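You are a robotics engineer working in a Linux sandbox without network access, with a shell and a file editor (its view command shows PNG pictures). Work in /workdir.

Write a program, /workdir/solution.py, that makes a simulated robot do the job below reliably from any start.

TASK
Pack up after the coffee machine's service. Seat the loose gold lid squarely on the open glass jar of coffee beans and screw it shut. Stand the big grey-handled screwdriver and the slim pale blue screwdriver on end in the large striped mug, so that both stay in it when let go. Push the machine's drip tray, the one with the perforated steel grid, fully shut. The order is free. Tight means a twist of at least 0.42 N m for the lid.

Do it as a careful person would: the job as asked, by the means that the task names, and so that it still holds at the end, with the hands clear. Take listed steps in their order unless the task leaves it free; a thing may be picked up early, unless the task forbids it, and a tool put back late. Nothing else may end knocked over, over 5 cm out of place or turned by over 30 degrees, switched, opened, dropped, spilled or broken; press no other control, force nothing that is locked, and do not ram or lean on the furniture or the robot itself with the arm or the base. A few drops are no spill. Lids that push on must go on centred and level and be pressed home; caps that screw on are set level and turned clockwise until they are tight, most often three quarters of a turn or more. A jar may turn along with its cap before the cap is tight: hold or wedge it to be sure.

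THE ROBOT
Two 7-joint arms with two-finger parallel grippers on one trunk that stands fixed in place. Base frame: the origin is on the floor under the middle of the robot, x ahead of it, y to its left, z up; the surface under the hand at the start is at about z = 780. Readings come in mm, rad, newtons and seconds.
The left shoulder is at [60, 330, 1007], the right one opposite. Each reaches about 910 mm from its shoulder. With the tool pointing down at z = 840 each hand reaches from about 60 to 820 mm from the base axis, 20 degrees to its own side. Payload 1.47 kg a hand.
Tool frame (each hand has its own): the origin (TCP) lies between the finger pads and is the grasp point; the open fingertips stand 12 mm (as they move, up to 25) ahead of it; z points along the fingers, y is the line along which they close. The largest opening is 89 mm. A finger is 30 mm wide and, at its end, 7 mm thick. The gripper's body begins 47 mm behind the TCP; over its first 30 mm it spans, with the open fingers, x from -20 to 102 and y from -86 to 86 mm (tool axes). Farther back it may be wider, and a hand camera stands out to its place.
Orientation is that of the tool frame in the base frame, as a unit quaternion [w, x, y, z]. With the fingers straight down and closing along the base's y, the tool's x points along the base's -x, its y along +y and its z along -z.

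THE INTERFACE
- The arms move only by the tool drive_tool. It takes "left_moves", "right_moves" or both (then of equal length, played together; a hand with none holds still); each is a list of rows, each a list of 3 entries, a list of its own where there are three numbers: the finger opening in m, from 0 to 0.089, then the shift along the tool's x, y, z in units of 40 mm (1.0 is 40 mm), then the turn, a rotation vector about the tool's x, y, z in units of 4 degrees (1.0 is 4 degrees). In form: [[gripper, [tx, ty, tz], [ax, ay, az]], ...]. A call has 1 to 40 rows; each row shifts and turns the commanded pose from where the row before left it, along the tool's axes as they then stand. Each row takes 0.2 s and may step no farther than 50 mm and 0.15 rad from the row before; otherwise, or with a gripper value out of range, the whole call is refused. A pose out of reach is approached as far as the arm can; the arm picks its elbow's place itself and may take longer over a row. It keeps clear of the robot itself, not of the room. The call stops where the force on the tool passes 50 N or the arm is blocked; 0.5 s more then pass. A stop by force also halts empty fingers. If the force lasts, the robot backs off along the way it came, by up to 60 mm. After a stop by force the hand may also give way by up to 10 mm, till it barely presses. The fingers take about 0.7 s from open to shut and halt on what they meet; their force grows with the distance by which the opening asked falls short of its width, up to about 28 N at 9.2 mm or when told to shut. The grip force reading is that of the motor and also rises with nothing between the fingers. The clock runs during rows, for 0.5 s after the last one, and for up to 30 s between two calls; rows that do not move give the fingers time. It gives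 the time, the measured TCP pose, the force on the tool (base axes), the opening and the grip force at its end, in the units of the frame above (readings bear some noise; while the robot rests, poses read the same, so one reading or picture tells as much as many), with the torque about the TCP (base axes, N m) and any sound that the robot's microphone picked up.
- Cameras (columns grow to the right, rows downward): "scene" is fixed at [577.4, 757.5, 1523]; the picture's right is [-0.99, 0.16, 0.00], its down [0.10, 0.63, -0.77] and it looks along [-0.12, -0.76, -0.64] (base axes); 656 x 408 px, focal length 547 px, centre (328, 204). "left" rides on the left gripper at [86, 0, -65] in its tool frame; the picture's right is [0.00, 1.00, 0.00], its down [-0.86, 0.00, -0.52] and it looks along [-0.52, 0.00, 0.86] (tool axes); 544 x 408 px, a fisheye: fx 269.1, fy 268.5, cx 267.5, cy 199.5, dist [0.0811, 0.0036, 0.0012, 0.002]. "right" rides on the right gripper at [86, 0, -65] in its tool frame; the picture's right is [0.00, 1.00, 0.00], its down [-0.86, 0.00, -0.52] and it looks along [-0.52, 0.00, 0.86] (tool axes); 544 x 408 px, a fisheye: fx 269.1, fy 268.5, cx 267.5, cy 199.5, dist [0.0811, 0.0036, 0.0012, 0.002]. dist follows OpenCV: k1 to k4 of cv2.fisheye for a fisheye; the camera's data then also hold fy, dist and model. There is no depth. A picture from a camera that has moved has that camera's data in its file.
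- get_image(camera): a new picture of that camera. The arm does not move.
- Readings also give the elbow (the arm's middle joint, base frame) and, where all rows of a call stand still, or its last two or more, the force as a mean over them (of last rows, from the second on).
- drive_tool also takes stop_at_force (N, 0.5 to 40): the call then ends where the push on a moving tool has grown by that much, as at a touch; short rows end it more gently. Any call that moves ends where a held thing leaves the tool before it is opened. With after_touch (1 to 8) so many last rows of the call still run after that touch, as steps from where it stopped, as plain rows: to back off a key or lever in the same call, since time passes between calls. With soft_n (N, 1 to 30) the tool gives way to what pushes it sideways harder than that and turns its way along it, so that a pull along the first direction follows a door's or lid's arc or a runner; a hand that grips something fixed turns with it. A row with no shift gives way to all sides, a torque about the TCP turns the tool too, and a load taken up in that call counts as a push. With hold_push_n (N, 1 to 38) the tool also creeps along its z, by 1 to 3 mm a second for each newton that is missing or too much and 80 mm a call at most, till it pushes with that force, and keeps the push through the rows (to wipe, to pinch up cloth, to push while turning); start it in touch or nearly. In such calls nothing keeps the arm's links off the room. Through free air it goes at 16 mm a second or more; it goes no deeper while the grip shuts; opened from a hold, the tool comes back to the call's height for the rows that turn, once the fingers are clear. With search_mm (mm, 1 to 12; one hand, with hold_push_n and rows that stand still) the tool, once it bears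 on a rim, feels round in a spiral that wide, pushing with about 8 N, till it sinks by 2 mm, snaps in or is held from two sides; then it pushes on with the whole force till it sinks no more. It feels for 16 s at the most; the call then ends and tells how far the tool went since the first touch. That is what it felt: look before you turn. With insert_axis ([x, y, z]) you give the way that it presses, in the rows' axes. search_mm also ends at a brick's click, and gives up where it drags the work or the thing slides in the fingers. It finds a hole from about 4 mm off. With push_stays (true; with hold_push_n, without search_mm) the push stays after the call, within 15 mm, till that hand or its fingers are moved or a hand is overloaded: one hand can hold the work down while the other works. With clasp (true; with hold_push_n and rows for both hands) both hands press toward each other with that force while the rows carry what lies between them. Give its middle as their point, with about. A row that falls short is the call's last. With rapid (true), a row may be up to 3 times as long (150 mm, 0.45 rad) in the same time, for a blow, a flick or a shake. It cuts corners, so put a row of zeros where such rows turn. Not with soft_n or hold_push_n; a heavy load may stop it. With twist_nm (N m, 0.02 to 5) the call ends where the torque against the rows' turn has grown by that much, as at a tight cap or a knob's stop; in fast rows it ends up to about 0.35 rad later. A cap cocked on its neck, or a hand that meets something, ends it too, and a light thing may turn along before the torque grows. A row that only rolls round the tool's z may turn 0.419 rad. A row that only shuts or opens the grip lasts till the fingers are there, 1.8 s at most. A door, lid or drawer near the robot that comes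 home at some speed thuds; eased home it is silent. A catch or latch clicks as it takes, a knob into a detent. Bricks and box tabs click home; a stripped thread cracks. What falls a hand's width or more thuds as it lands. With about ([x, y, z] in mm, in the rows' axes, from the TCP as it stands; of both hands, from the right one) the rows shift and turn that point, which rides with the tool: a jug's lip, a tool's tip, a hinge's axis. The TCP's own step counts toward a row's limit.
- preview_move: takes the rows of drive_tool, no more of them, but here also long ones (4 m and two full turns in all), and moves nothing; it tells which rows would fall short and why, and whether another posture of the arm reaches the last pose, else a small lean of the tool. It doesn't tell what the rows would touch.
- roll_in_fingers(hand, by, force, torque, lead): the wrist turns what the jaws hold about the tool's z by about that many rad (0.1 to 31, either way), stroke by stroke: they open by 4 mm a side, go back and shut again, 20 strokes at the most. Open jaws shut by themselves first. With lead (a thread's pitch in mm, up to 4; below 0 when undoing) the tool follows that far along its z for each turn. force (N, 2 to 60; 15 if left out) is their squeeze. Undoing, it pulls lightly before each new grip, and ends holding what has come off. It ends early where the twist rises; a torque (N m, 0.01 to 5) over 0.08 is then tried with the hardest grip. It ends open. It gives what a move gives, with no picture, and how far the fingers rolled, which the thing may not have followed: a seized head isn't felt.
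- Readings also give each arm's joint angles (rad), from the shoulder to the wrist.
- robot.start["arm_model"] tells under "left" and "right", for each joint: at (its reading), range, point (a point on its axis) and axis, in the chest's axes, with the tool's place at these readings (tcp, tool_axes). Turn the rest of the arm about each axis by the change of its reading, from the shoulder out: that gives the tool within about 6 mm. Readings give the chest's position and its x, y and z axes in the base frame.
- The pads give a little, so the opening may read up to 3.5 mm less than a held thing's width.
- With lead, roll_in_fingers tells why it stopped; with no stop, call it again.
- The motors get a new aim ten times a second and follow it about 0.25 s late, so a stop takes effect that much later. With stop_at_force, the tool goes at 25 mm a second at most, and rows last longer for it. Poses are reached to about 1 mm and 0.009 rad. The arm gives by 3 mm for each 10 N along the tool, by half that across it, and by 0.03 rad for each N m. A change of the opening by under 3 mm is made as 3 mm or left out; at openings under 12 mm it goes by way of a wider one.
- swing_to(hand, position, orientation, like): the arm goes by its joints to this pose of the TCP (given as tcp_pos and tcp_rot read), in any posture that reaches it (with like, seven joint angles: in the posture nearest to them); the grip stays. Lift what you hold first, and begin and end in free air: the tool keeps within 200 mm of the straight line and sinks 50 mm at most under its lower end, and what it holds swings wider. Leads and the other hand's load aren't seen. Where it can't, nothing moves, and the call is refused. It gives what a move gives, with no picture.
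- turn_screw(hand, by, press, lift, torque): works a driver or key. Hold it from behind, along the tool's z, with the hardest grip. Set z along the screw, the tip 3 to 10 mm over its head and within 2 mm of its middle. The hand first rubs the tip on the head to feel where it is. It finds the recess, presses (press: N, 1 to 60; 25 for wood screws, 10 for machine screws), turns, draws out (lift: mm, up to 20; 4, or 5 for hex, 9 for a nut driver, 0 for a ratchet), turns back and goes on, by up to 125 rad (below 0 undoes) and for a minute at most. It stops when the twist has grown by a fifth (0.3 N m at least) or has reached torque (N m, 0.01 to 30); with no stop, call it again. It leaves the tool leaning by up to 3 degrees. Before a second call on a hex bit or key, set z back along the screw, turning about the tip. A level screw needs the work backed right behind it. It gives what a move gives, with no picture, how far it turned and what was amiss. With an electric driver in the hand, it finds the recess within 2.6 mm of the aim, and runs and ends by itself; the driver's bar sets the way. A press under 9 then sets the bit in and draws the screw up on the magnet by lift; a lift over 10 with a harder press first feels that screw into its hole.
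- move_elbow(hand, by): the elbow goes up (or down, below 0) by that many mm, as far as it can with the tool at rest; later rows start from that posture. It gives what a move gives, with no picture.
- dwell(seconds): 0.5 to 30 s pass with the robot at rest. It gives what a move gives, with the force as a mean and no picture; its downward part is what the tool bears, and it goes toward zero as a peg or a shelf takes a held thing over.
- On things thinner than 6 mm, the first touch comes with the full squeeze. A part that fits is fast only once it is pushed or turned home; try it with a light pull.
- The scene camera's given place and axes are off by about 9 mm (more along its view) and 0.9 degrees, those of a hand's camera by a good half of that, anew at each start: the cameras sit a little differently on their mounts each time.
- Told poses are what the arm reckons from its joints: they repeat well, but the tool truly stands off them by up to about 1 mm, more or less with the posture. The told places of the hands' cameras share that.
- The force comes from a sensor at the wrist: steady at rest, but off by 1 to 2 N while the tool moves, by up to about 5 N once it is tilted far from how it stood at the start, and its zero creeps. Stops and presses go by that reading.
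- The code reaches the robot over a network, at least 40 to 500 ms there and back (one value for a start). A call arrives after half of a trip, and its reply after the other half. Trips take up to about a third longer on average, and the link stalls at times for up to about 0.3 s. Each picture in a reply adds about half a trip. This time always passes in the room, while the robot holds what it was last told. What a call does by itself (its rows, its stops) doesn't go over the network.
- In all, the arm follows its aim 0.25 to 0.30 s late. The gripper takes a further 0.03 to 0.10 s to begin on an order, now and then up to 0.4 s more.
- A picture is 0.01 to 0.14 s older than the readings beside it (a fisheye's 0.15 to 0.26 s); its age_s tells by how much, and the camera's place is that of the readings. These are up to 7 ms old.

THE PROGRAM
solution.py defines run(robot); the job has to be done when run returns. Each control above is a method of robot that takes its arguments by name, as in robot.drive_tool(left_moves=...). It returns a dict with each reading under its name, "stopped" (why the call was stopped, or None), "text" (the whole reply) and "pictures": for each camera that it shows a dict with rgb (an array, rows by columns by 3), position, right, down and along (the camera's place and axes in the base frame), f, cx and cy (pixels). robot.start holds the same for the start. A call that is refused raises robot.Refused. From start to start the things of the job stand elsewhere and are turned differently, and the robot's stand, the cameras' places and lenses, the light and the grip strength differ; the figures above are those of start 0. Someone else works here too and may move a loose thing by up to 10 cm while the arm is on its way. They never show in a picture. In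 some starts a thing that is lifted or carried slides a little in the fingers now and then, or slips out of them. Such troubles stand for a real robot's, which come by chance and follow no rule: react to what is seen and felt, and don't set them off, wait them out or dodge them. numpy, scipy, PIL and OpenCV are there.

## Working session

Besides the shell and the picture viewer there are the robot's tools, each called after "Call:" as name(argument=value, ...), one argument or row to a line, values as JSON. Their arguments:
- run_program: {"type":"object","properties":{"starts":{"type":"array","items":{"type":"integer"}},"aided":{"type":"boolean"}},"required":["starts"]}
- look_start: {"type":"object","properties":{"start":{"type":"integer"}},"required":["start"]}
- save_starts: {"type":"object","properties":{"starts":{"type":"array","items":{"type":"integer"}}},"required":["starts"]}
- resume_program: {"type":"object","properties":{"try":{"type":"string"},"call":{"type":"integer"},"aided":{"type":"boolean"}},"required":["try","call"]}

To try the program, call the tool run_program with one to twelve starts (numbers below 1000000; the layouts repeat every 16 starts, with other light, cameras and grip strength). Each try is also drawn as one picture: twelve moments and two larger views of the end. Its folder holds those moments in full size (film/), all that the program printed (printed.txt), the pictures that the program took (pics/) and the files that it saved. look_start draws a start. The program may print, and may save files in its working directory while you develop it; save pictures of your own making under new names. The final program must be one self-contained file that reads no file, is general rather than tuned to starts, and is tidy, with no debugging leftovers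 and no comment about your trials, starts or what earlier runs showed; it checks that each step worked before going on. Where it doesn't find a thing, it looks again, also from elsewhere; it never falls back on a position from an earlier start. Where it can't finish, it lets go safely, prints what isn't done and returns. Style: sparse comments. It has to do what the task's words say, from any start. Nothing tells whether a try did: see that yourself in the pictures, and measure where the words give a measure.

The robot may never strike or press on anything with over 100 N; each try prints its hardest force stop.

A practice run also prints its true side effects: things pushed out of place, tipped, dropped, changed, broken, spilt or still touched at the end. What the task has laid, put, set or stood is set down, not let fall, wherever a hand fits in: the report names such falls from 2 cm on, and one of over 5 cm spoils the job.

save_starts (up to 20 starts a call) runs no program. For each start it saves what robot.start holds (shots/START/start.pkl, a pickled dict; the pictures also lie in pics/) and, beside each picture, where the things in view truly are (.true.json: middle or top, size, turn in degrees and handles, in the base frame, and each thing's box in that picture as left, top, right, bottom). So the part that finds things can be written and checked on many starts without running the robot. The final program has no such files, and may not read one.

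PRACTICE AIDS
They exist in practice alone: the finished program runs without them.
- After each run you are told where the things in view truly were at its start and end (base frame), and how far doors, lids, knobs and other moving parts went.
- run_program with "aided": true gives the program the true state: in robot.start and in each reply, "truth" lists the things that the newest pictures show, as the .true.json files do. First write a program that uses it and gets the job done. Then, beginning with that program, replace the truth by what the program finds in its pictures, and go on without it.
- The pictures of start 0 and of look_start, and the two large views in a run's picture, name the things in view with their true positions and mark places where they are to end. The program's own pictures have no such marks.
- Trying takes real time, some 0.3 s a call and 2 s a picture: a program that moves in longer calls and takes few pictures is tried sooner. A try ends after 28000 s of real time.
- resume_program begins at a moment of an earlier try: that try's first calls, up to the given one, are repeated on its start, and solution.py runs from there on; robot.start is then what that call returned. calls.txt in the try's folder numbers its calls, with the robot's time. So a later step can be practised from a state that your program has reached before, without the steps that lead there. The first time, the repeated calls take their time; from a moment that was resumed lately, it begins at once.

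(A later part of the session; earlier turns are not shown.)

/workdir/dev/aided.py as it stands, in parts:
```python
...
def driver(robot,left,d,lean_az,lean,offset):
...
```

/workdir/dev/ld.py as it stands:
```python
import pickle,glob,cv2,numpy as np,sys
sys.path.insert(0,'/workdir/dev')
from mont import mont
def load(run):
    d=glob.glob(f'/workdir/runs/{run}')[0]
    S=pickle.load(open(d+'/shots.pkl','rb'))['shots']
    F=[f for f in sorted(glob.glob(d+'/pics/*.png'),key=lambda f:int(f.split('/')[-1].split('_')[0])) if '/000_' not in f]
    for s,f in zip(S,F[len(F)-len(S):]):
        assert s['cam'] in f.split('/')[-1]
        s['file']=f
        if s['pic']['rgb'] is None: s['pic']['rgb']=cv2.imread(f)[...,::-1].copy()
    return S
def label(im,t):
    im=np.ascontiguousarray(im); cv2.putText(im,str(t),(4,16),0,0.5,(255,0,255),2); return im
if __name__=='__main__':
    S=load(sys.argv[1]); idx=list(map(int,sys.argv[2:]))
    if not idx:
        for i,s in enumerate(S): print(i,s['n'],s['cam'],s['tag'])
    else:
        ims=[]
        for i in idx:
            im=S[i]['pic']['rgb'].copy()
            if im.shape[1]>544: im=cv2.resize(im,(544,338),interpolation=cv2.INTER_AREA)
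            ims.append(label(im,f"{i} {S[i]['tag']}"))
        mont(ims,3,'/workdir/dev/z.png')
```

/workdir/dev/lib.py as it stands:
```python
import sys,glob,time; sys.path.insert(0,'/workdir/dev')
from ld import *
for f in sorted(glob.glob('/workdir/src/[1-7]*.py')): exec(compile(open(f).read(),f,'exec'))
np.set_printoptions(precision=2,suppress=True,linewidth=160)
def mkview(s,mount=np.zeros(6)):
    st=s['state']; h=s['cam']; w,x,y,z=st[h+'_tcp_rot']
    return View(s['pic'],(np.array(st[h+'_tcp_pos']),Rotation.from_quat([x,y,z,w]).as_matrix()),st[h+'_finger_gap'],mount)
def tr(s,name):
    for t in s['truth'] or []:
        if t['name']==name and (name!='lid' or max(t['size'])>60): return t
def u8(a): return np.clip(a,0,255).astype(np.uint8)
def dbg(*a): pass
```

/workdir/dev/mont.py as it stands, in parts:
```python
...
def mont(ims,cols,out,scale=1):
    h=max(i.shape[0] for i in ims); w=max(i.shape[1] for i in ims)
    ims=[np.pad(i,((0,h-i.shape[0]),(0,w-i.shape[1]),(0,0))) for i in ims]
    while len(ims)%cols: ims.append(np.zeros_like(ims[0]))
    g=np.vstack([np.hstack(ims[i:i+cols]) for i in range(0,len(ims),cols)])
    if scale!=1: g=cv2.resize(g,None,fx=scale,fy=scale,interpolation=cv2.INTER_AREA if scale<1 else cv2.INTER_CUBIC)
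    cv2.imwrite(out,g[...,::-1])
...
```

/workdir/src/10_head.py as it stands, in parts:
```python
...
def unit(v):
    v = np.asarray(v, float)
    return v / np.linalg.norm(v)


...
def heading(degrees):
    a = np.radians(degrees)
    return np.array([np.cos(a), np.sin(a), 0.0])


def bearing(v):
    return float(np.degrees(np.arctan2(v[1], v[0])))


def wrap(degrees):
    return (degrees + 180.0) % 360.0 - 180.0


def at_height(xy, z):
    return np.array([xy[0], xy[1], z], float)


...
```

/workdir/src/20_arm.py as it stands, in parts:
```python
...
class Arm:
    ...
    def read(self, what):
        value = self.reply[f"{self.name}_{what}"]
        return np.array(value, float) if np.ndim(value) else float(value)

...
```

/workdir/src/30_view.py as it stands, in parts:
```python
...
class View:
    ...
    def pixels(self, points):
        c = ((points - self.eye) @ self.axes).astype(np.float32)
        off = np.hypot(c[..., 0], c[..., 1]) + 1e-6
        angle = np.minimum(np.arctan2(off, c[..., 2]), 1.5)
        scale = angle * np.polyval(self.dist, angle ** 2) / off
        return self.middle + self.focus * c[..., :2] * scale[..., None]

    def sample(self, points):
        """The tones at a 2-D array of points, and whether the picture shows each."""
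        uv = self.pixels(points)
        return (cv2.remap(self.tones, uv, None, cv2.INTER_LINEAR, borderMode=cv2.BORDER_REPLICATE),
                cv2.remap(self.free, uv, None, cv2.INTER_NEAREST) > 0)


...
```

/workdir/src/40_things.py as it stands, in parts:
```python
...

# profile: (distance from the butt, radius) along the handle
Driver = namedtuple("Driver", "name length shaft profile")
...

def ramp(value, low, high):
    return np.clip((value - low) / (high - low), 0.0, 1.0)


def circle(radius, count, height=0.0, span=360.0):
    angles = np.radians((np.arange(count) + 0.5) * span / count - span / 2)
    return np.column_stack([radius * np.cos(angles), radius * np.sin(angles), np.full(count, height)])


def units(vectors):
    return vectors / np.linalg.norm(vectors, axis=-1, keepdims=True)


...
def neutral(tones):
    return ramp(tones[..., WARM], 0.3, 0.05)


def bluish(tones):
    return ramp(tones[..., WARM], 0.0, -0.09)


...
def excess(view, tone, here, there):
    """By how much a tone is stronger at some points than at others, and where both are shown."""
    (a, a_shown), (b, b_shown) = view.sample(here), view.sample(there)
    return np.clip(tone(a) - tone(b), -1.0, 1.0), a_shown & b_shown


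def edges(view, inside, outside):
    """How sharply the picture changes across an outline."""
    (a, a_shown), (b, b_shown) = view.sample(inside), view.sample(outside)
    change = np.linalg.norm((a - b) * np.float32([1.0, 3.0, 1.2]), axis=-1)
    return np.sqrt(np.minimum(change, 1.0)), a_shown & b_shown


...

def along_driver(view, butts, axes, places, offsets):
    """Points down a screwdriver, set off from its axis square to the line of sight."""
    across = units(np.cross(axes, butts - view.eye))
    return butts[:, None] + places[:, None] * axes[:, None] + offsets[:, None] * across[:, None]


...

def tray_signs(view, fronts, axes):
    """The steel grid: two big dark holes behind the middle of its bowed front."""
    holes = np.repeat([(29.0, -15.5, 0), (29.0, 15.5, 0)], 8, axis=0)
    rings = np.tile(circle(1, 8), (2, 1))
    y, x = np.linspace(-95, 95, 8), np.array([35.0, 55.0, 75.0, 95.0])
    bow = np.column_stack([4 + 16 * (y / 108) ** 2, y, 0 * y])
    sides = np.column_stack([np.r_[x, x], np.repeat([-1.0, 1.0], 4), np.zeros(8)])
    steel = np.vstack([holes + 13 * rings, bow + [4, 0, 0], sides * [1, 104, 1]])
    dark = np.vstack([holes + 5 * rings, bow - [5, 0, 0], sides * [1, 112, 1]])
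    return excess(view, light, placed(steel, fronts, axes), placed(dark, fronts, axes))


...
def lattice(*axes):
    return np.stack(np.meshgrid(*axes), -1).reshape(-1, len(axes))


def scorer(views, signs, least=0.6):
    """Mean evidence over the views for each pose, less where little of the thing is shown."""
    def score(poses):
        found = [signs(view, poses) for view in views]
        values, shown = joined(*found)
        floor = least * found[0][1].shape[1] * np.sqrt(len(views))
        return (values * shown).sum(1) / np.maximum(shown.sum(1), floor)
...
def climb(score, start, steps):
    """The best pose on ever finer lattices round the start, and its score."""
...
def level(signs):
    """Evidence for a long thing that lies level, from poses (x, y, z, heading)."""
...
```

```bash
cd /workdir/dev && cat > t2.py <<'E'
from lib import *
M=pickle.load(open('/workdir/dev/mounts.pkl','rb'))
ims=[]
for run in ('010_start2','011_start14'):
    S=load(run); sp=[s for s in S if 'spot' in s['tag']]
    for d,z,s in ((BLUE,787.3,sp[1]),(GREY,790.5,sp[2])):
        v=mkview(s,M[run]); t=tr(s,d.name); print(t)
        u=-heading(t['yaw']); b=at_height(t['centre'],z)-u*d.length/2
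        a=np.arange(-15,235,0.2); c=np.arange(-20,20,0.2)
        ac=unit(np.cross(u,b-v.eye))
        P=b+a[None,:,None]*u+c[:,None,None]*ac
        im=cv2.remap(s['pic']['rgb'],v.pixels(P),None,cv2.INTER_CUBIC)
        for x in range(0,235,10): cv2.line(im,(int((x+15)*5),0),(int((x+15)*5),16 if x%50 else 30),(255,0,255))
        for sg in(-1,1):
            for p,r in list(d.profile)+[(d.profile[-1,0]+3,d.shaft),(d.length,d.shaft)]: cv2.circle(im,(int((p+15)*5),int((sg*r+20)*5)),2,(255,0,0),-1)
        ims.append(im)
mont(ims,1,'z.png')
E
python3 t2.py
```

```text
{'name': 'blue screwdriver', 'centre': [688.0, 94.0, 787.0], 'size': [130.0, 16.0, 14.0], 'yaw': -172.0, 'tilt': 0, 'foot_top_z': [780.0, 794.0]}
{'name': 'grey screwdriver', 'centre': [799.0, 120.0, 791.0], 'size': [219.0, 24.0, 21.0], 'yaw': -178.0, 'tilt': 0, 'foot_top_z': [780.0, 801.0]}
{'name': 'blue screwdriver', 'centre': [688.0, 94.0, 787.0], 'size': [130.0, 16.0, 14.0], 'yaw': -172.0, 'tilt': 0, 'foot_top_z': [780.0, 794.0]}
{'name': 'grey screwdriver', 'centre': [799.0, 120.0, 791.0], 'size': [219.0, 24.0, 21.0], 'yaw': -178.0, 'tilt': 0, 'foot_top_z': [780.0, 801.0]}
```

View /workdir/dev/z.png

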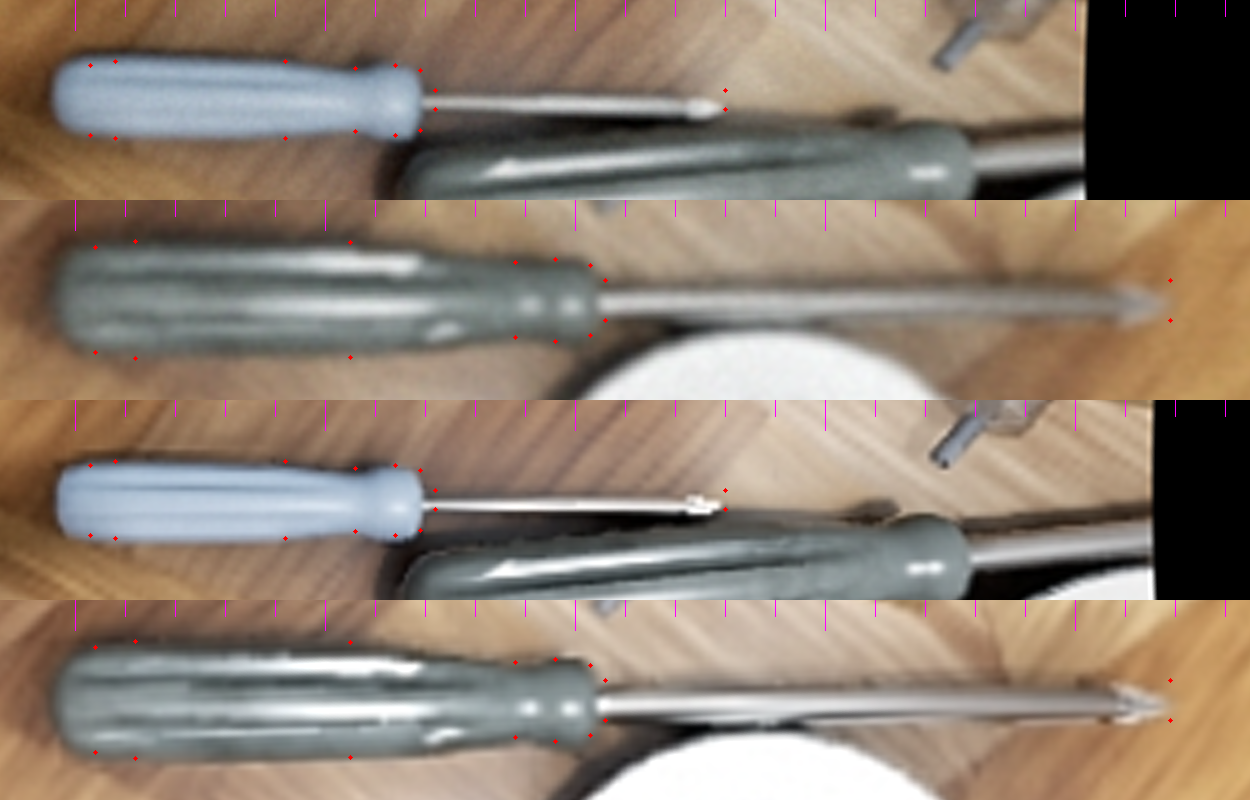

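```bash
cd /workdir && python3 - <<'E'
import re
s=open('src/40_things.py').read()
a=s.index('# profile: (distance'); b=s.index('def ramp')
s=s[:a]+'''# profile: (distance from the butt, radius); neck: where the handle ends; grip: where it is taken
Driver = namedtuple("Driver", "name length neck width grip profile")
BLUE = Driver("blue screwdriver", 130.0, 71.0, 15.0, 15.0, np.array(
    [(0, 0), (0.5, 4), (5, 7.5), (44, 7.5), (58, 6.1), (66, 7), (71, 6), (71.5, 1.8), (125, 1.8), (130, 0)]))
GREY = Driver("grey screwdriver", 219.0, 106.0, 22.0, 60.0, np.array(
    [(0, 0), (1, 6), (8, 11), (57, 11.2), (90, 7.6), (98, 8.2), (105, 6.5), (106.5, 3.3), (211, 3.5), (219, 0)]))


'''+s[b:]
a=s.index('def along_driver'); b=s.index('def tray_signs')
s=s[:a]+'''def along_driver(view, butts, axes, spots):
    """Spots (along, across) on a screwdriver, across being square to the line of sight."""
    across = units(np.cross(axes, butts - view.eye))
    return butts[:, None] + spots[:, :1] * axes[:, None] + spots[:, 1:] * across[:, None]


def contour(driver, spacing, fewest):
    """Spots all round a screwdriver's outline, and the outward direction at each."""
    spots, normals = [], []
    for a, b in zip(driver.profile, driver.profile[1:]):
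        count = max(fewest, round(np.linalg.norm(b - a) / spacing))
        spots += [a + (b - a) * (k + 0.5) / count for k in range(count)]
        normals += [unit([a[1] - b[1], b[0] - a[0]])] * count
    return tuple(np.vstack([part, np.multiply(part, [1, -1])]) for part in (spots, normals))


def driver_signs(driver, view, butts, axes):
    spots, normals = contour(driver, 18.0, 0)
    spots, normals = np.vstack([spots, [(0, 0)] * 2]), np.vstack([normals, [(-1, 0), (-2, 0)]])
    handle = spots[:, 0] < driver.neck
    inside = np.column_stack([np.maximum(spots[:, 0], 6), 0.55 * spots[:, 1] * handle])

    def tone(tones):
        return np.where(handle & (driver is BLUE), bluish(tones), neutral(tones))
    return excess(view, tone, *(along_driver(view, butts, axes, s) for s in (inside, spots + 4.5 * normals)))


def driver_outline(driver, view, butts, axes):
    spots, normals = contour(driver, 5.0, 3)
    return edges(view, *(along_driver(view, butts, axes, spots + d * normals) for d in (-0.7, 0.7)))


'''+s[b:]
s=s.replace("return ramp(tones[..., WARM], 0.0, -0.09)","return ramp(tones[..., WARM], 0.02, -0.08)")
open('src/40_things.py','w').write(s)
E
cd dev && cat > t.py <<'E'
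from lib import *
M=pickle.load(open('/workdir/dev/mounts.pkl','rb'))
H=np.arange(0,360,6.)
def cands(score,centre,reach,step,headings,n=12):
    span=np.arange(-reach,reach+1,step); poses=lattice(centre[0]+span,centre[1]+span,[centre[2]],headings)
    s=score(poses); out=[]
    for k in range(n):
        p=poses[np.argmax(s)]; out.append(climb(score,p,[step/2,step/2,0,3]))
        s[(np.hypot(*(poses-p)[:,:2].T)<20)&(abs(wrap(poses[:,3]-p[3]))<15)]=-9
    return out
for run in M:
    S=load(run); sp=[s for s in S if 'spot' in s['tag']]; sv=[s for s in S if 'survey' in s['tag']]
    out=[run[4:]]; t0=time.process_time()
    for d,ss,z in ((BLUE,sp[:2],787.3),(GREY,sp[2:],790.5)):
        for s in [sv[2]]+ss:
            t=tr(s,d.name); u=-heading(t['yaw']); c=np.r_[at_height(t['centre'],z)-u*d.length/2,bearing(u)]
            v=mkview(s,M[run]); sc=scorer([v],level(partial(driver_signs,d))); so=scorer([v],level(partial(driver_outline,d)))
            R=[]
            for p,a in cands(sc,c[:3]+[11,-9,0],120,6,H):
                p2,e=climb(lambda q:so(q)+0.3*sc(q),p,[2.5,2.5,0,1.5]); R.append((p2,sc(p2[None])[0],so(p2[None])[0]))
            f=lambda p:np.r_[(p-c)[:2],wrap(p[3]-c[3])].round(0)
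            good=[r for r in R if np.abs(f(r[0])).max()<15]; bad=[r for r in R if np.abs(f(r[0])).max()>=15]
            k=lambda r:r[1]*r[2]
            g=max(good,key=k) if good else (c*0,0,0); b=max(bad,key=k)
            out+=['|',f(g[0]).astype(int),'%.2f %.2f/%.2f %.2f'%(g[1],g[2],b[1],b[2])]
    print(*out,round(time.process_time()-t0))
E
python3 t.py
```

```text
start0 | [ 0 -2  1] 0.75 0.57/0.65 0.41 | [-1 -1  1] 0.77 0.58/0.69 0.45 | [-4 -2  0] 0.79 0.68/0.64 0.50 | [ 0 -7  4] 0.81 0.39/0.62 0.35 | [-2  0  0] 0.79 0.47/0.50 0.38 | [-7 -2  0] 0.76 0.58/0.66 0.48 6
start1 | [-1 -2  1] 0.77 0.45/0.57 0.37 | [-2 -1  1] 0.79 0.53/0.61 0.40 | [-5 -1  0] 0.80 0.65/0.62 0.43 | [-6 -7  5] 0.58 0.21/0.76 0.31 | [-4  0  0] 0.78 0.43/0.64 0.39 | [-9 -1  0] 0.74 0.53/0.67 0.41 6
start2 | [-1 -2  1] 0.75 0.50/0.57 0.40 | [-2 -1  1] 0.79 0.54/0.59 0.41 | [-5 -2  1] 0.80 0.67/0.59 0.49 | [-5 -6  3] 0.83 0.40/0.68 0.34 | [-3  0  0] 0.82 0.45/0.51 0.38 | [-8 -3  1] 0.80 0.52/0.76 0.48 6
start3 | [-3 -2  1] 0.72 0.55/0.57 0.41 | [-2 -1  1] 0.76 0.56/0.61 0.40 | [-5 -1  1] 0.77 0.67/0.65 0.47 | [-1 -6  3] 0.89 0.42/0.72 0.37 | [-4  0  0] 0.76 0.45/0.58 0.38 | [-9 -2  0] 0.69 0.57/0.67 0.43 6
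start5 | [-3 -1  1] 0.80 0.60/0.57 0.45 | [-4 -1  1] 0.78 0.62/0.69 0.46 | [-4 -1  1] 0.78 0.73/0.59 0.52 | [-6 -6  4] 0.92 0.43/0.68 0.36 | [-5  0  0] 0.79 0.49/0.61 0.43 | [ 1 -2  1] 0.73 0.48/0.73 0.50 6
start6 | [-2 -2  1] 0.78 0.52/0.57 0.39 | [1 0 0] 0.75 0.44/0.72 0.40 2
start10 | [-1  1  1] 0.71 0.51/0.57 0.40 | [-2  2  1] 0.83 0.57/0.57 0.41 | [-3  1  1] 0.82 0.66/0.57 0.48 | [-4 -3  4] 0.81 0.39/0.67 0.35 | [-4  3  1] 0.82 0.45/0.59 0.29 | [10  1  1] 0.80 0.46/0.62 0.47 6
start12 | [-3 -3  1] 0.75 0.51/0.57 0.40 | [-6 -8  4] 0.79 0.38/0.66 0.33 1
start13 | [-1 -3  1] 0.79 0.56/0.57 0.43 | [-5 -9  6] 0.50 0.23/0.80 0.35 2
start14 | [-1 -1  1] 0.75 0.58/0.69 0.45 | [-2  1  0] 0.75 0.62/0.76 0.46 | [-4  0  1] 0.78 0.70/0.73 0.54 | [-1 -4  2] 0.94 0.44/0.62 0.36 | [-4  1  0] 0.76 0.50/0.54 0.39 | [-8  0  0] 0.75 0.60/0.71 0.52 5
start15 | [-2 -1  1] 0.72 0.61/0.73 0.42 | [-3 -1  1] 0.78 0.62/0.67 0.50 | [-3 -1  1] 0.78 0.71/0.62 0.53 | [-7 -6  3] 0.83 0.46/0.69 0.43 | [-4  1  0] 0.76 0.51/0.53 0.41 | [-8 -1  0] 0.73 0.61/0.71 0.49 5
start4 | [-2  0  1] 0.77 0.60/0.76 0.43 | [-2  1 -1] 0.66 0.49/0.69 0.44 2
start7 | [-3 -3  1] 0.70 0.54/0.55 0.42 | [-3 -2  1] 0.78 0.58/0.57 0.42 | [-5 -2  0] 0.81 0.68/0.57 0.46 | [-2 -3  1] 0.80 0.43/0.69 0.38 | [-4  0  0] 0.84 0.47/0.62 0.32 | [-9 -2  0] 0.73 0.58/0.65 0.47 5
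start8 | [-2 -3  1] 0.79 0.56/0.79 0.33 | [ -5 -10   6] 0.64 0.38/0.67 0.36 2
start9 | [ 0 -4  1] 0.79 0.57/0.80 0.42 | [-1 -2  1] 0.75 0.64/0.69 0.46 | [-2 -2  1] 0.75 0.68/0.76 0.53 | [-4 -9  4] 0.69 0.42/0.67 0.35 | [-2 -1  0] 0.73 0.49/0.60 0.39 | [10 -3  0] 0.68 0.51/0.69 0.46 5
```

```bash
cd /workdir/dev && cat > t2.py <<'E'
from lib import *
M=pickle.load(open('/workdir/dev/mounts.pkl','rb'))
ims=[]
for run,k in (('010_start1',0),('011_start13',0),('011_start4',0),('010_start10',1),('010_start2',1),('011_start9',1)):
    S=load(run); sp=[s for s in S if 'spot' in s['tag']]; sv=[s for s in S if 'survey' in s['tag']]
    s=sp[3] if k else sv[2]; d=GREY
    v=mkview(s,M[run]); t=tr(s,d.name)
    u=-heading(t['yaw']); b=at_height(t['centre'],790.5)-u*d.length/2
    a=np.arange(-45,255,0.4); c=np.arange(-45,45,0.4)
    ac=unit(np.cross(u,b-v.eye))
    P=b+a[None,:,None]*u+c[:,None,None]*ac
    im=cv2.remap(s['pic']['rgb'],v.pixels(P),None,cv2.INTER_CUBIC); im[~v.sample(P)[1]]//=2
    for p,r in contour(d,8,1)[0]: cv2.circle(im,(int((p+45)*2.5),int((r+45)*2.5)),1,(255,0,0),-1)
    ims.append(im)
mont(ims,2,'z.png')
E
python3 t2.py
```

```text
(no output)
```

View /workdir/dev/z.png

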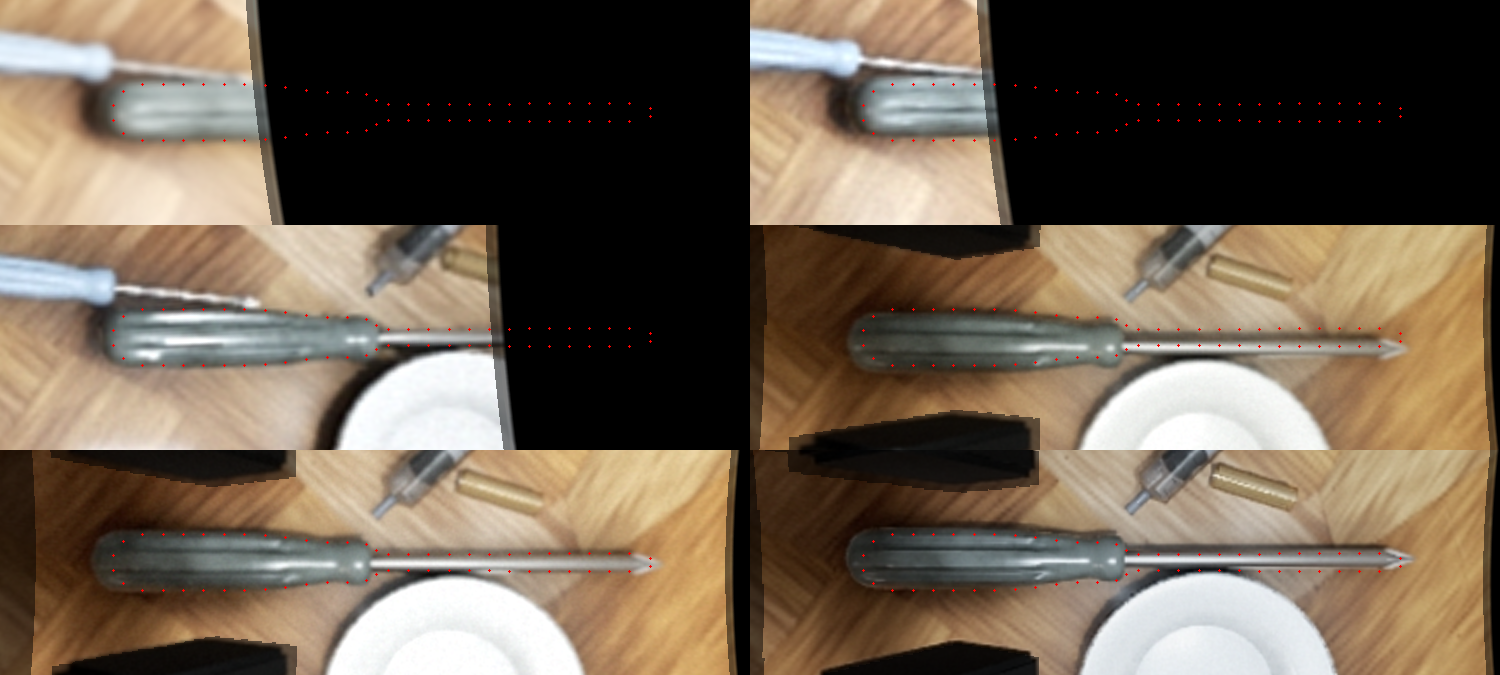

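```bash
cd /workdir/dev && cat > t.py <<'E'
from lib import *
M=pickle.load(open('/workdir/dev/mounts.pkl','rb'))
H=np.arange(0,360,6.)
def cands(score,centre,reach,step,headings,n=12):
    span=np.arange(-reach,reach+1,step); poses=lattice(centre[0]+span,centre[1]+span,[centre[2]],headings)
    s=score(poses); out=[]
    for k in range(n):
        p=poses[np.argmax(s)]; out.append(climb(score,p,[step/2,step/2,0,3]))
        s[(np.hypot(*(poses-p)[:,:2].T)<20)&(abs(wrap(poses[:,3]-p[3]))<15)]=-9
    return out
def parts(d,v,p):
    spots,normals=contour(d,5.0,2); b=p[None,:3]; u=heading(p[3])[None]
    handle=spots[:,0]<d.neck+1
    rad=np.where(handle,1.6,np.abs(spots[:,1]))
    tone=lambda t: -t[...,WARM]/0.3
    a,sh=excess(v,tone,along_driver(v,b,u,spots-rad[:,None]*normals),along_driver(v,b,u,spots+2.2*normals))
    a=np.clip(a[0],0,1); sh=sh[0]; n=len(a)//2
    m=np.minimum(a[:n],a[n:]); ms=sh[:n]&sh[n:]; end=np.abs(normals[:n,0])>0.6
    f=lambda k:(m*ms*k).sum()/max((ms*k).sum(),0.6*k.sum())
    T,_=v.sample(along_driver(v,b,u,(spots*[1,0.5])[handle]))
    return np.r_[f(handle[:n]&~end),f(~handle[:n]),f(end),np.median(T[0],0)]
for run in M:
    S=load(run); sp=[s for s in S if 'spot' in s['tag']]
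    if not sp: continue
    for d,ss,z in ((BLUE,sp[:1],787.3),(GREY,sp[2:3],790.5)):
        for s in ss:
            t=tr(s,d.name); u=-heading(t['yaw']); c=np.r_[at_height(t['centre'],z)-u*d.length/2,bearing(u)]
            v=mkview(s,M[run]); sc=scorer([v],level(partial(driver_signs,d))); so=scorer([v],level(partial(driver_outline,d)))
            R=[]
            for p,a in cands(sc,c[:3]+[11,-9,0],160,6,H):
                p2,e=climb(lambda q:so(q)+0.3*sc(q),p,[2.5,2.5,0,1.5]); R.append((p2,sc(p2[None])[0],so(p2[None])[0],parts(d,v,p2)))
            f=lambda p:np.r_[(p-c)[:2],wrap(p[3]-c[3])].round(0).astype(int)
            k=lambda r:np.prod(r[3][:3])**(1/3)
            good=max([r for r in R if np.abs(f(r[0])).max()<15],key=k); bad=max([r for r in R if np.abs(f(r[0])).max()>=15],key=k)
            print(run[4:],d.name[:4],'%.2f'%k(good),good[3],'| %.2f'%k(bad),f(bad[0]),bad[3])
E
python3 t.py
```

```text
start0 blue 0.50 [ 0.89  0.16  0.89  5.19  0.01 -0.11] | 0.25 [  70    9 -180] [ 0.93  0.03  0.63  5.19  0.01 -0.12]
start0 grey 0.65 [ 0.63  0.57  0.76  4.84  0.05 -0.05] | 0.44 [-91 -63 -72] [ 0.43  0.28  0.68  4.    0.01 -0.03]
start1 blue 0.54 [ 0.91  0.2   0.87  5.29  0.02 -0.14] | 0.25 [ 68  10 180] [ 0.92  0.03  0.54  5.3   0.02 -0.14]
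start1 grey 0.69 [ 0.77  0.54  0.76  4.92  0.05 -0.05] | 0.20 [ 72  10 -42] [ 0.25  0.19  0.17  5.07  0.01 -0.  ]
start2 blue 0.51 [ 0.89  0.18  0.84  5.21  0.01 -0.16] | 0.23 [ 69   9 179] [ 0.92  0.03  0.49  5.2   0.01 -0.16]
start2 grey 0.75 [ 0.82  0.59  0.86  4.87  0.04 -0.05] | 0.26 [ 79  11 -44] [0.28 0.19 0.33 5.02 0.   0.  ]
start3 blue 0.56 [ 0.87  0.23  0.89  5.24  0.02 -0.14] | 0.26 [ 69   9 179] [ 0.85  0.04  0.57  5.23  0.02 -0.14]
start3 grey 0.66 [ 0.66  0.57  0.78  4.86  0.05 -0.06] | 0.22 [-36 -30 -91] [0.13 0.72 0.12 4.83 0.02 0.36]
start5 blue 0.62 [ 0.91  0.27  0.94  5.28  0.02 -0.14] | 0.28 [100  34  -7] [ 0.47  0.21  0.22  4.98  0.06 -0.05]
start5 grey 0.66 [ 0.59  0.59  0.84  4.77  0.07 -0.06] | 0.44 [-103  -70  -67] [0.43 0.28 0.71 3.86 0.02 0.06]
start10 blue 0.64 [ 0.95  0.31  0.9   5.18  0.03 -0.14] | 0.28 [  69   13 -180] [ 0.95  0.04  0.64  5.19  0.02 -0.13]
start10 grey 0.71 [ 0.72  0.6   0.83  4.81  0.06 -0.02] | 0.34 [-21   1   1] [ 0.71  0.46  0.12  4.78  0.05 -0.03]
start14 blue 0.63 [ 0.88  0.3   0.95  5.34  0.01 -0.15] | 0.28 [104  36  -7] [ 0.41  0.25  0.21  5.03  0.03 -0.08]
start14 grey 0.68 [ 0.72  0.53  0.8   4.98  0.04 -0.08] | 0.42 [-103  -68  -67] [ 0.43  0.27  0.65  4.07 -0.01 -0.04]
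start15 blue 0.66 [ 0.9   0.32  0.99  5.36  0.01 -0.13] | 0.29 [  68   10 -179] [ 0.94  0.03  0.77  5.37  0.01 -0.14]
start15 grey 0.67 [ 0.66  0.59  0.77  4.9   0.04 -0.06] | 0.47 [-46 -67 -87] [ 0.39  0.55  0.48  4.78 -0.    0.3 ]
start7 blue 0.63 [ 0.91  0.3   0.9   5.37  0.01 -0.14] | 0.29 [ 68   8 180] [ 0.97  0.04  0.59  5.37  0.01 -0.13]
start7 grey 0.74 [ 0.84  0.62  0.77  4.8   0.04 -0.03] | 0.23 [ 77  11 -45] [ 0.27  0.17  0.28  5.01 -0.01  0.05]
start9 blue 0.60 [ 0.89  0.25  0.96  5.25  0.02 -0.2 ] | 0.25 [ 71   8 180] [ 0.95  0.02  0.64  5.26  0.02 -0.2 ]
start9 grey 0.67 [ 0.68  0.57  0.78  4.87  0.05 -0.11] | 0.19 [ 81  11 -45] [ 0.22  0.17  0.2   5.09 -0.   -0.05]
```

```bash
cd /workdir && python3 - <<'E'
import json,glob,numpy as np,pickle
allT={}
for k in range(16):
    T={}
    for f in glob.glob(f'shots/{k}/pics/*.true.json'):
        j=json.load(open(f)); L=j if isinstance(j,list) else j.get('things',j)
        for t in L:
            n=t['name']
            if n=='lid' and max(t['size'])<60: n='cap'
            T[n]=t
    sh=np.array(T['striped mug']['centre'])-[586,-9,825]
    j=np.array(T['bean jar']['centre'])
    st=pickle.load(open(f'shots/{k}/start.pkl','rb'))
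    print(k,'shift',sh[:2],'jar',j[:2],'rel',(j-sh)[:2],'L',st['left_tcp_pos'],'R',st['right_tcp_pos'])
    for n,t in T.items(): allT.setdefault(n,((np.array(t['centre'])-sh).round().tolist(),t['size'],t['yaw']))
for n,v in allT.items(): print(n,v)
E
```

```text
0 shift [0. 0.] jar [405. 309.] rel [405. 309.] L [333.6, 204.2, 1182.7] R [482.6, -94.3, 1158.5]Traceback (most recent call last):
  File "<stdin>", line 15, in <module>
KeyError: 'size'
```

```bash
cd /workdir && cat > dev/layouts.py <<'E'
import json,glob,numpy as np,pickle
allT={}; LAY=[]
for k in range(16):
    T={}
    for f in glob.glob(f'/workdir/shots/{k}/pics/*.true.json'):
        j=json.load(open(f)); L=j if isinstance(j,list) else j.get('things',j)
        for t in L:
            n=t['name']
            if n=='lid' and max(t.get('size',[0]))<60: n='cap'
            T[n]=t
    sh=np.array(T['striped mug']['centre'])-[586,-9,825]
    j=np.array(T['bean jar']['centre'])
    st=pickle.load(open(f'/workdir/shots/{k}/start.pkl','rb'))
    LAY.append((sh,j,st))
    if __name__=='__main__': print(k,'shift',sh[:2],'jar',j[:2],'rel',(j-sh)[:2],'L',st['left_tcp_pos'],'R',st['right_tcp_pos'])
    for n,t in T.items():
        if 'size' in t: allT.setdefault(n,((np.array(t['centre'])-sh).round().tolist(),t['size'],t['yaw']))
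if __name__=='__main__':
    for n,v in allT.items(): print(n,v)
E
python3 dev/layouts.py
```

```text
0 shift [0. 0.] jar [405. 309.] rel [405. 309.] L [333.6, 204.2, 1182.7] R [482.6, -94.3, 1158.5]
1 shift [50.  0.] jar [551. 151.] rel [501. 151.] L [418.4, 197.8, 1087.8] R [377.0, -106.7, 1085.5]
2 shift [  0. -50.] jar [473. 342.] rel [473. 392.] L [345.0, 185.7, 1178.5] R [383.3, -76.7, 1137.5]
3 shift [-50.   0.] jar [416. 428.] rel [466. 428.] L [328.2, 213.8, 1178.5] R [380.0, -98.2, 1137.1]
4 shift [-50.  50.] jar [353. 341.] rel [403. 291.] L [347.3, 306.3, 1103.1] R [318.6, -34.7, 1138.0]
5 shift [0. 0.] jar [307. 271.] rel [307. 271.] L [340.6, 192.2, 1121.5] R [530.5, -78.0, 1093.2]
6 shift [-50.  50.] jar [284. 346.] rel [334. 296.] L [319.1, 225.8, 1150.9] R [460.7, -37.4, 1127.2]
7 shift [-50.   0.] jar [442. 240.] rel [492. 240.] L [342.6, 189.6, 1165.8] R [383.0, -82.1, 1097.7]
8 shift [ 0. 50.] jar [550. 330.] rel [550. 280.] L [328.1, 213.6, 1138.6] R [318.7, -35.2, 1156.8]
9 shift [0. 0.] jar [407. 328.] rel [407. 328.] L [429.4, 236.2, 1084.3] R [380.8, -93.5, 1166.1]
10 shift [0. 0.] jar [498. 406.] rel [498. 406.] L [310.1, 239.7, 1178.7] R [386.2, -62.8, 1153.8]
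11 shift [-50.   0.] jar [475. 180.] rel [525. 180.] L [342.6, 189.6, 1158.2] R [379.3, -97.1, 1094.1]
12 shift [0. 0.] jar [444. 348.] rel [444. 348.] L [461.6, 335.4, 1121.1] R [372.2, -121.7, 1129.6]
13 shift [50.  0.] jar [441. 340.] rel [391. 340.] L [379.3, 264.3, 1105.8] R [371.3, -123.9, 1143.7]
14 shift [  0. -50.] jar [428. 345.] rel [428. 395.] L [358.0, 159.4, 1134.7] R [375.4, -112.9, 1148.1]
15 shift [  0. -50.] jar [467. 278.] rel [467. 328.] L [356.3, 162.7, 1165.5] R [378.9, -96.4, 1083.6]
bean jar ([405.0, 309.0, 839.0], [84.0, 84.0, 118.0], 6.0)
grey screwdriver ([799.0, 170.0, 791.0], [219.0, 24.0, 21.0], -178.0)
striped mug ([586.0, -9.0, 825.0], [113.0, 80.0, 91.0], -149.0)
blue screwdriver ([688.0, 144.0, 787.0], [130.0, 16.0, 14.0], -172.0)
brew unit ([702.0, -252.0, 945.0], [105.0, 70.0, 107.0], 180.0)
drip grid ([460.0, -199.0, 813.0], [123.0, 217.0, 2.0], 180.0)
coffee machine ([744.0, -199.0, 942.0], [420.0, 251.0, 324.0], 180.0)
lid ([380.0, 170.0, 787.0], [72.0, 71.0, 15.0], -180.0)
grounds box ([590.0, -224.0, 833.0], [108.0, 106.0, 94.0], -180.0)
pocket torch ([672.0, 289.0, 797.0], [110.0, 40.0, 40.0], 20.0)
coffee puck ([616.0, -197.0, 796.0], [38.0, 38.0, 11.0], 180.0)
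espresso cup ([630.0, 450.0, 808.0], [84.0, 60.0, 56.0], -160.0)
```

```bash
cd /workdir && grep -v " pic " runs/011_start14/log.txt | grep -n "" | sed -n '/lid\/grip l/,$p' | awk '{print}' | cut -c1-210 | grep -A32 "lid/grip r" | head -48; grep -h "tray/feel" runs/011_start1[45]/log.txt | cut -c1-260
```

```text
126:71 94.7 lid/grip r [426.8, 339.7, 839.4] F [0.0, 1.6, 0.9] T [-0.09, 0.0, -0.04] gap 81.3 28.3 q [1.4, 0.9, -0.5, 1.6, 2.6, 1.0, -2.4]
127:   @ moved espresso cup [710.0, 450.0, 808.0] -> [630.0, 400.0, 808.0] -160.0 0
128:   @ moved espresso cup [630.0, 400.0, 808.0] -> [710.0, 450.0, 808.0] -90.0 0
129:   # bean jar [428.0, 345.0, 839.0] -56.0 0
130:   @ moved espresso cup [710.0, 450.0, 808.0] -> [630.0, 400.0, 808.0] -160.0 0
131:   @ moved espresso cup [630.0, 400.0, 808.0] -> [710.0, 450.0, 808.0] -90.0 0
132:74 96.4 lid/grip l [427.4, 347.1, 910.4] F [1.7, -1.2, -0.3] T [0.01, -0.02, 0.01] gap 70.4 28.0 q [-0.0, -0.3, -0.0, 2.5, -0.0, 0.9, 1.8]
133:75 100.0 lid l [428.3, 346.9, 909.8] F [3.0, -1.2, 2.0] T [-0.01, 0.1, 0.05] gap 70.4 27.7 q [0.1, -0.3, -0.1, 2.5, -0.0, 0.9, 0.6]
134:   @ held lid [-1.6, -0.0, 13.8] at [427.0, 346.0, 896.0] -43.0 0
135:   @ moved espresso cup [710.0, 450.0, 808.0] -> [630.0, 400.0, 808.0] -160.0 0
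136:   @ moved espresso cup [630.0, 400.0, 808.0] -> [710.0, 450.0, 808.0] -90.0 0
137:   # lid [427.0, 346.0, 896.0] -43.0 0
138:77 101.3 lid/grip l [427.0, 347.0, 908.6] F [0.2, 0.1, -0.1] T [-0.02, 0.03, -0.01] gap 82.4 0.1 q [0.1, -0.3, -0.1, 2.5, -0.0, 0.9, 0.6]
139:78 104.3 lid/move l [427.0, 347.5, 908.3] F [0.3, 0.0, -0.1] T [0.0, 0.04, 0.0] gap 82.4 0.0 q [-0.1, -0.3, 0.0, 2.5, 0.0, 0.9, 1.8]
140:79 106.0 lid/grip l [427.6, 347.4, 907.5] F [0.6, 0.2, 0.1] T [-0.03, 0.05, -0.01] gap 71.2 27.7 q [-0.1, -0.3, 0.0, 2.5, 0.0, 0.9, 1.8]
141:80 109.6 lid l [428.0, 346.9, 907.0] F [3.7, 0.7, 1.1] T [0.0, -0.03, 0.07] gap 71.2 27.7 q [0.1, -0.3, -0.1, 2.5, -0.0, 0.9, 0.6]
142:   @ held lid [-1.4, 0.1, 11.0] at [427.0, 346.0, 896.0] -113.0 0
143:   @ moved espresso cup [710.0, 450.0, 808.0] -> [630.0, 400.0, 808.0] -160.0 0
144:   @ moved espresso cup [630.0, 400.0, 808.0] -> [710.0, 450.0, 808.0] -90.0 0
145:   # lid [427.0, 346.0, 896.0] -113.0 0
146:82 111.0 lid/grip l [427.5, 346.8, 906.1] F [0.1, -0.1, 0.0] T [0.02, 0.0, 0.0] gap 82.4 0.0 q [0.1, -0.3, -0.1, 2.5, -0.0, 0.9, 0.6]
147:83 114.0 lid/move l [427.5, 346.9, 905.2] F [0.4, 0.2, -0.1] T [-0.03, 0.06, -0.01] gap 82.4 0.0 q [-0.1, -0.3, 0.0, 2.5, 0.0, 0.9, 1.8]
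148:84 115.7 lid/grip l [427.6, 347.0, 905.6] F [0.2, 0.7, -0.5] T [-0.04, 0.08, 0.0] gap 71.5 27.6 q [-0.1, -0.3, 0.0, 2.5, 0.0, 0.9, 1.8]
149:85 119.3 lid l [428.0, 346.8, 904.9] F [3.5, -1.0, 1.6] T [0.02, 0.07, 0.07] gap 71.5 27.6 q [0.1, -0.3, -0.1, 2.5, -0.0, 0.9, 0.6]
150:   @ held lid [-1.3, 0.1, 9.9] at [427.0, 346.0, 895.0] 177.0 0
151:   @ moved espresso cup [710.0, 450.0, 808.0] -> [630.0, 400.0, 808.0] -160.0 0
152:   @ moved espresso cup [630.0, 400.0, 808.0] -> [710.0, 450.0, 808.0] -90.0 0
153:   # lid [427.0, 346.0, 895.0] 177.0 0
154:87 120.6 lid/grip l [427.3, 346.8, 903.9] F [0.2, -0.1, 0.1] T [0.02, 0.02, 0.0] gap 81.6 0.1 q [0.1, -0.3, -0.1, 2.5, -0.0, 0.9, 0.6]
155:88 123.6 lid/move l [427.0, 347.1, 903.3] F [0.5, 0.2, 0.1] T [-0.02, 0.06, 0.0] gap 81.6 0.0 q [-0.0, -0.3, -0.0, 2.5, 0.0, 0.9, 1.8]
156:89 125.4 lid/grip l [427.4, 347.3, 903.8] F [0.3, 0.8, 2.6] T [-0.06, 0.09, -0.01] gap 70.7 27.7 q [-0.0, -0.3, -0.0, 2.5, 0.0, 0.9, 1.8]
157:90 128.2 lid l [427.7, 347.2, 903.3] F [0.7, 0.7, 0.6] T [0.03, 0.08, -0.3] gap 70.7 27.7 q [0.0, -0.3, -0.1, 2.5, -0.0, 0.9, 1.1] stopped in row 10 (left hand): the torque grew by the amount asked; the com
158:   @ held lid [-2.3, 0.2, 9.3] at [427.0, 345.0, 894.0] 139.0 0
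--
172:100 138.0 lid/grip r [426.4, 339.5, 839.8] F [-0.2, 1.6, 0.8] T [-0.1, 0.0, -0.06] gap 88.8 0.0 q [1.4, 0.9, -0.5, 1.6, 2.7, 1.0, -2.5]
173:101 139.4 lid/move l [427.1, 346.7, 983.1] F [0.3, 0.0, -0.1] T [0.01, 0.03, 0.0] gap 88.8 0.0 q [0.1, -0.4, -0.1, 2.4, -0.0, 1.1, 0.9]
174:   @ moved espresso cup [710.0, 450.0, 808.0] -> [630.0, 400.0, 808.0] -160.0 0
175:   @ moved espresso cup [630.0, 400.0, 808.0] -> [710.0, 450.0, 808.0] -90.0 0
176:   # lid [427.0, 345.0, 894.0] 127.0 0
177:103 142.1 lid/move r [409.8, 232.6, 858.6] F [-0.2, 1.6, 0.8] T [-0.1, 0.01, -0.06] gap 88.8 0.0 q [1.4, 0.7, -0.6, 2.1, 2.6, 1.1, -2.6]
178:104 143.5 lid/move r [409.5, 232.8, 918.3] F [-0.2, 1.7, 0.8] T [-0.1, 0.01, -0.05] gap 88.8 0.2 q [1.5, 0.5, -0.6, 2.1, 2.5, 1.0, -2.5]
179:105 146.4 lid/move r [349.2, -60.0, 1039.4] F [0.0, 1.6, 1.1] T [-0.15, 0.0, -0.02] gap 88.8 0.0 q [1.1, -0.7, -0.8, 2.7, 1.3, 0.9, -2.2]
180:106 150.8 lid/move r [299.7, -249.6, 1060.2] F [-0.1, 0.2, 0.0] T [-0.03, -0.01, 0.0] gap 88.8 0.1 q [0.7, -0.8, -0.3, 2.4, -0.2, 1.5, -2.6]
181:107 153.7 driver/move l [576.3, 93.1, 980.3] F [0.3, -0.2, -0.1] T [0.03, 0.04, 0.03] gap 88.8 0.2 q [0.3, 0.0, 0.2, 2.1, -0.5, 0.5, 0.8]
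182:   # blue screwdriver [688.0, 94.0, 787.0] -172.0 0
183:109 155.8 driver/move l [633.8, 85.9, 871.1] F [0.3, 0.1, 0.0] T [0.0, 0.04, 0.02] gap 36.8 0.0 q [0.4, 0.4, 0.1, 2.0, -0.8, 0.4, 1.2]
184:   # blue screwdriver [688.0, 94.0, 787.0] -172.0 0
185:111 157.1 driver/settle/move l [633.6, 85.7, 835.5] F [0.0, -0.2, -0.1] T [0.03, 0.0, 0.03] gap 36.8 0.1 q [0.4, 0.5, 0.0, 1.9, -0.8, 0.4, 1.3]
7 11.1 tray/feel r [424.4, -250.3, 819.5] F [-2.2, 0.8, -0.1] T [-0.03, -0.02, 0.0] gap 0.0 22.0 q [0.3, -0.1, -0.3, 2.8, -1.2, 0.1, -1.9]
8 14.8 tray/feel r [483.4, -249.8, 821.5] F [-3.2, -0.3, 1.0] T [-0.03, -0.07, -0.01] gap 0.0 21.8 q [0.4, 0.0, -0.3, 2.7, -0.8, 0.0, -2.2] heard: click stopped in row 15 (right hand): the force on the tool changed by as much as was asked; the commanded pose n
7 10.6 tray/feel r [424.9, -249.6, 819.6] F [-2.4, -0.3, -0.1] T [-0.02, 0.01, -0.01] gap 0.0 22.1 q [0.1, -0.1, -0.1, 2.8, -1.1, 0.0, -2.0]
8 14.2 tray/feel r [483.1, -248.9, 820.6] F [-2.2, -0.3, 0.6] T [-0.04, 0.04, -0.03] gap 0.0 22.1 q [0.2, 0.0, -0.1, 2.7, -0.8, 0.0, -2.2] heard: click stopped in row 15 (right hand): the force on the tool changed by as much as was asked; the commanded pose no
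```

```bash
cd /workdir && grep -v " pic \|@\|#" runs/011_start14/log.txt | awk '$1>=90 && $1<=99' | cut -c1-150;  grep -v " pic \|@\|#" runs/011_start14/log.txt | awk '$1>=3 && $1<=10' | cut -c1-150; grep -h "driver/feel" runs/011_start14/log.txt | cut -c1-190; grep -h "# tip\|# blue\|# grey" runs/011_start14/log.txt
```

```text
90 128.2 lid l [427.7, 347.2, 903.3] F [0.7, 0.7, 0.6] T [0.03, 0.08, -0.3] gap 70.7 27.7 q [0.0, -0.3, -0.1, 2.5, -0.0, 0.9, 1.1] stopped in row 10 (
92 129.5 lid l [428.0, 347.1, 903.3] F [1.1, -0.1, 0.0] T [-0.05, 0.03, 0.3] gap 70.7 27.7 q [0.0, -0.3, -0.1, 2.5, -0.0, 0.9, 1.1]
93 130.7 lid l [428.1, 347.1, 903.3] F [0.7, -0.4, -0.1] T [0.01, 0.02, 0.33] gap 70.7 28.2 q [0.0, -0.3, -0.1, 2.5, -0.0, 0.9, 1.1]
94 131.9 lid l [428.2, 347.1, 903.3] F [0.8, -0.4, 0.1] T [0.02, 0.03, 0.36] gap 70.7 27.4 q [0.0, -0.3, -0.1, 2.5, -0.0, 0.9, 1.0]
95 133.1 lid l [428.5, 347.1, 903.3] F [0.9, -0.6, -0.6] T [-0.01, 0.04, 0.49] gap 70.7 27.5 q [0.1, -0.3, -0.1, 2.5, -0.0, 0.9, 1.0]
96 134.3 lid l [428.5, 347.1, 903.2] F [1.1, -0.7, -0.1] T [0.0, 0.08, 0.56] gap 70.7 27.9 q [0.1, -0.3, -0.1, 2.5, -0.0, 0.9, 1.0]
97 135.5 lid l [428.6, 347.0, 903.2] F [0.6, -0.8, 0.0] T [0.0, 0.03, 0.63] gap 70.7 27.4 q [0.1, -0.3, -0.1, 2.5, -0.0, 0.9, 0.9]
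99 136.8 lid/grip l [428.6, 347.0, 903.2] F [0.3, -0.1, 0.0] T [0.02, 0.03, 0.0] gap 88.8 0.1 q [0.1, -0.3, -0.1, 2.5, -0.0, 0.9, 0.9]
3 3.5 tray/move r [344.9, -250.0, 960.0] F [-0.1, 0.2, 0.0] T [-0.03, -0.02, 0.0] gap 88.8 0.0 q [0.8, -0.7, -0.4, 2.6, -0.3, 1.2, -2.6]
5 5.3 tray/grip r [344.9, -249.9, 960.2] F [-0.1, 0.1, 0.1] T [-0.02, -0.02, 0.0] gap 0.0 22.5 q [0.8, -0.7, -0.4, 2.6, -0.3, 1.2, -2.6]
6 7.1 tray/move r [354.8, -250.2, 820.6] F [-0.2, 0.4, 0.1] T [-0.05, -0.03, 0.0] gap 0.0 22.8 q [0.7, -0.4, -0.5, 2.9, -0.5, 0.5, -2.5]
7 11.1 tray/feel r [424.4, -250.3, 819.5] F [-2.2, 0.8, -0.1] T [-0.03, -0.02, 0.0] gap 0.0 22.0 q [0.3, -0.1, -0.3, 2.8, -1.2, 0.1, -1.9]
8 14.8 tray/feel r [483.4, -249.8, 821.5] F [-3.2, -0.3, 1.0] T [-0.03, -0.07, -0.01] gap 0.0 21.8 q [0.4, 0.0, -0.3, 2.7, -0.8, 0.0, -2.2] heard: cli
9 16.0 tray/move r [444.2, -249.9, 820.7] F [-0.2, 0.4, -0.1] T [-0.04, -0.04, -0.01] gap 0.0 23.2 q [0.3, -0.1, -0.3, 2.8, -1.1, 0.0, -2.0]
10 18.0 tray/move r [373.8, -249.7, 999.5] F [0.1, 0.2, -0.1] T [-0.02, 0.01, 0.0] gap 88.8 0.0 q [0.7, -0.6, -0.4, 2.4, -0.2, 1.3, -2.7]
114 161.2 driver/feel l [633.8, 86.7, 811.0] F [0.5, -0.1, -0.2] T [0.02, 0.04, 0.03] gap 36.8 0.0 q [0.4, 0.5, 0.0, 1.9, -0.9, 0.4, 1.3]
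128 180.3 driver/feel l [587.4, -38.1, 918.0] F [0.2, -0.1, -0.3] T [0.03, 0.03, 0.0] gap 16.0 28.0 q [-0.2, 0.5, 1.0, 2.1, 0.9, -0.3, 1.8]
129 182.7 driver/feel l [587.3, -38.6, 906.8] F [0.3, 0.0, 0.3] T [-0.04, 0.0, -0.03] gap 16.0 27.7 q [-0.2, 0.6, 1.0, 2.1, 0.9, -0.3, 1.8] stopped in row 9 (left hand): the force on the too
145 199.6 driver/feel l [746.0, 118.4, 810.5] F [0.1, 0.1, -0.1] T [0.0, 0.0, 0.02] gap 43.5 0.1 q [0.1, 0.8, 0.3, 1.5, -0.9, 0.5, 1.0]
159 219.5 driver/feel l [640.8, -5.0, 937.2] F [0.6, -0.3, -1.0] T [0.05, 0.05, -0.06] gap 24.3 27.4 q [-0.4, 0.6, 0.9, 1.8, 0.8, 0.4, 2.1]
160 221.8 driver/feel l [640.6, -4.3, 926.3] F [0.2, 0.2, 0.2] T [0.0, 0.12, -0.06] gap 24.3 27.7 q [-0.4, 0.7, 0.9, 1.8, 0.8, 0.4, 2.1] stopped in row 9 (left hand): the force on the tool c
   # blue screwdriver [688.0, 94.0, 787.0] -172.0 0
   # blue screwdriver [688.0, 94.0, 787.0] -172.0 0
   # blue screwdriver [687.0, 94.0, 946.0] -171.0 0
   # blue screwdriver [607.0, -67.0, 963.0] -57.0 75
   # tip [592.88, -38.29, 784.86]
   # blue screwdriver [597.0, -49.0, 849.0] -58.0 80
   # blue screwdriver [609.0, -45.0, 838.0] -38.0 124
   # blue screwdriver [609.0, -45.0, 838.0] -38.0 124
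   # grey screwdriver [799.0, 120.0, 791.0] -178.0 0
   # grey screwdriver [799.0, 120.0, 791.0] -178.0 0
   # grey screwdriver [799.0, 119.0, 950.0] -178.0 0
   # grey screwdriver [623.0, -33.0, 1005.0] 21.0 85
   # tip [571.31, -49.73, 785.15]
   # grey screwdriver [625.0, -31.0, 878.0] 19.0 81
   # grey screwdriver [627.0, -28.0, 874.0] 20.0 77
   # grey screwdriver [627.0, -28.0, 874.0] 20.0 77
```

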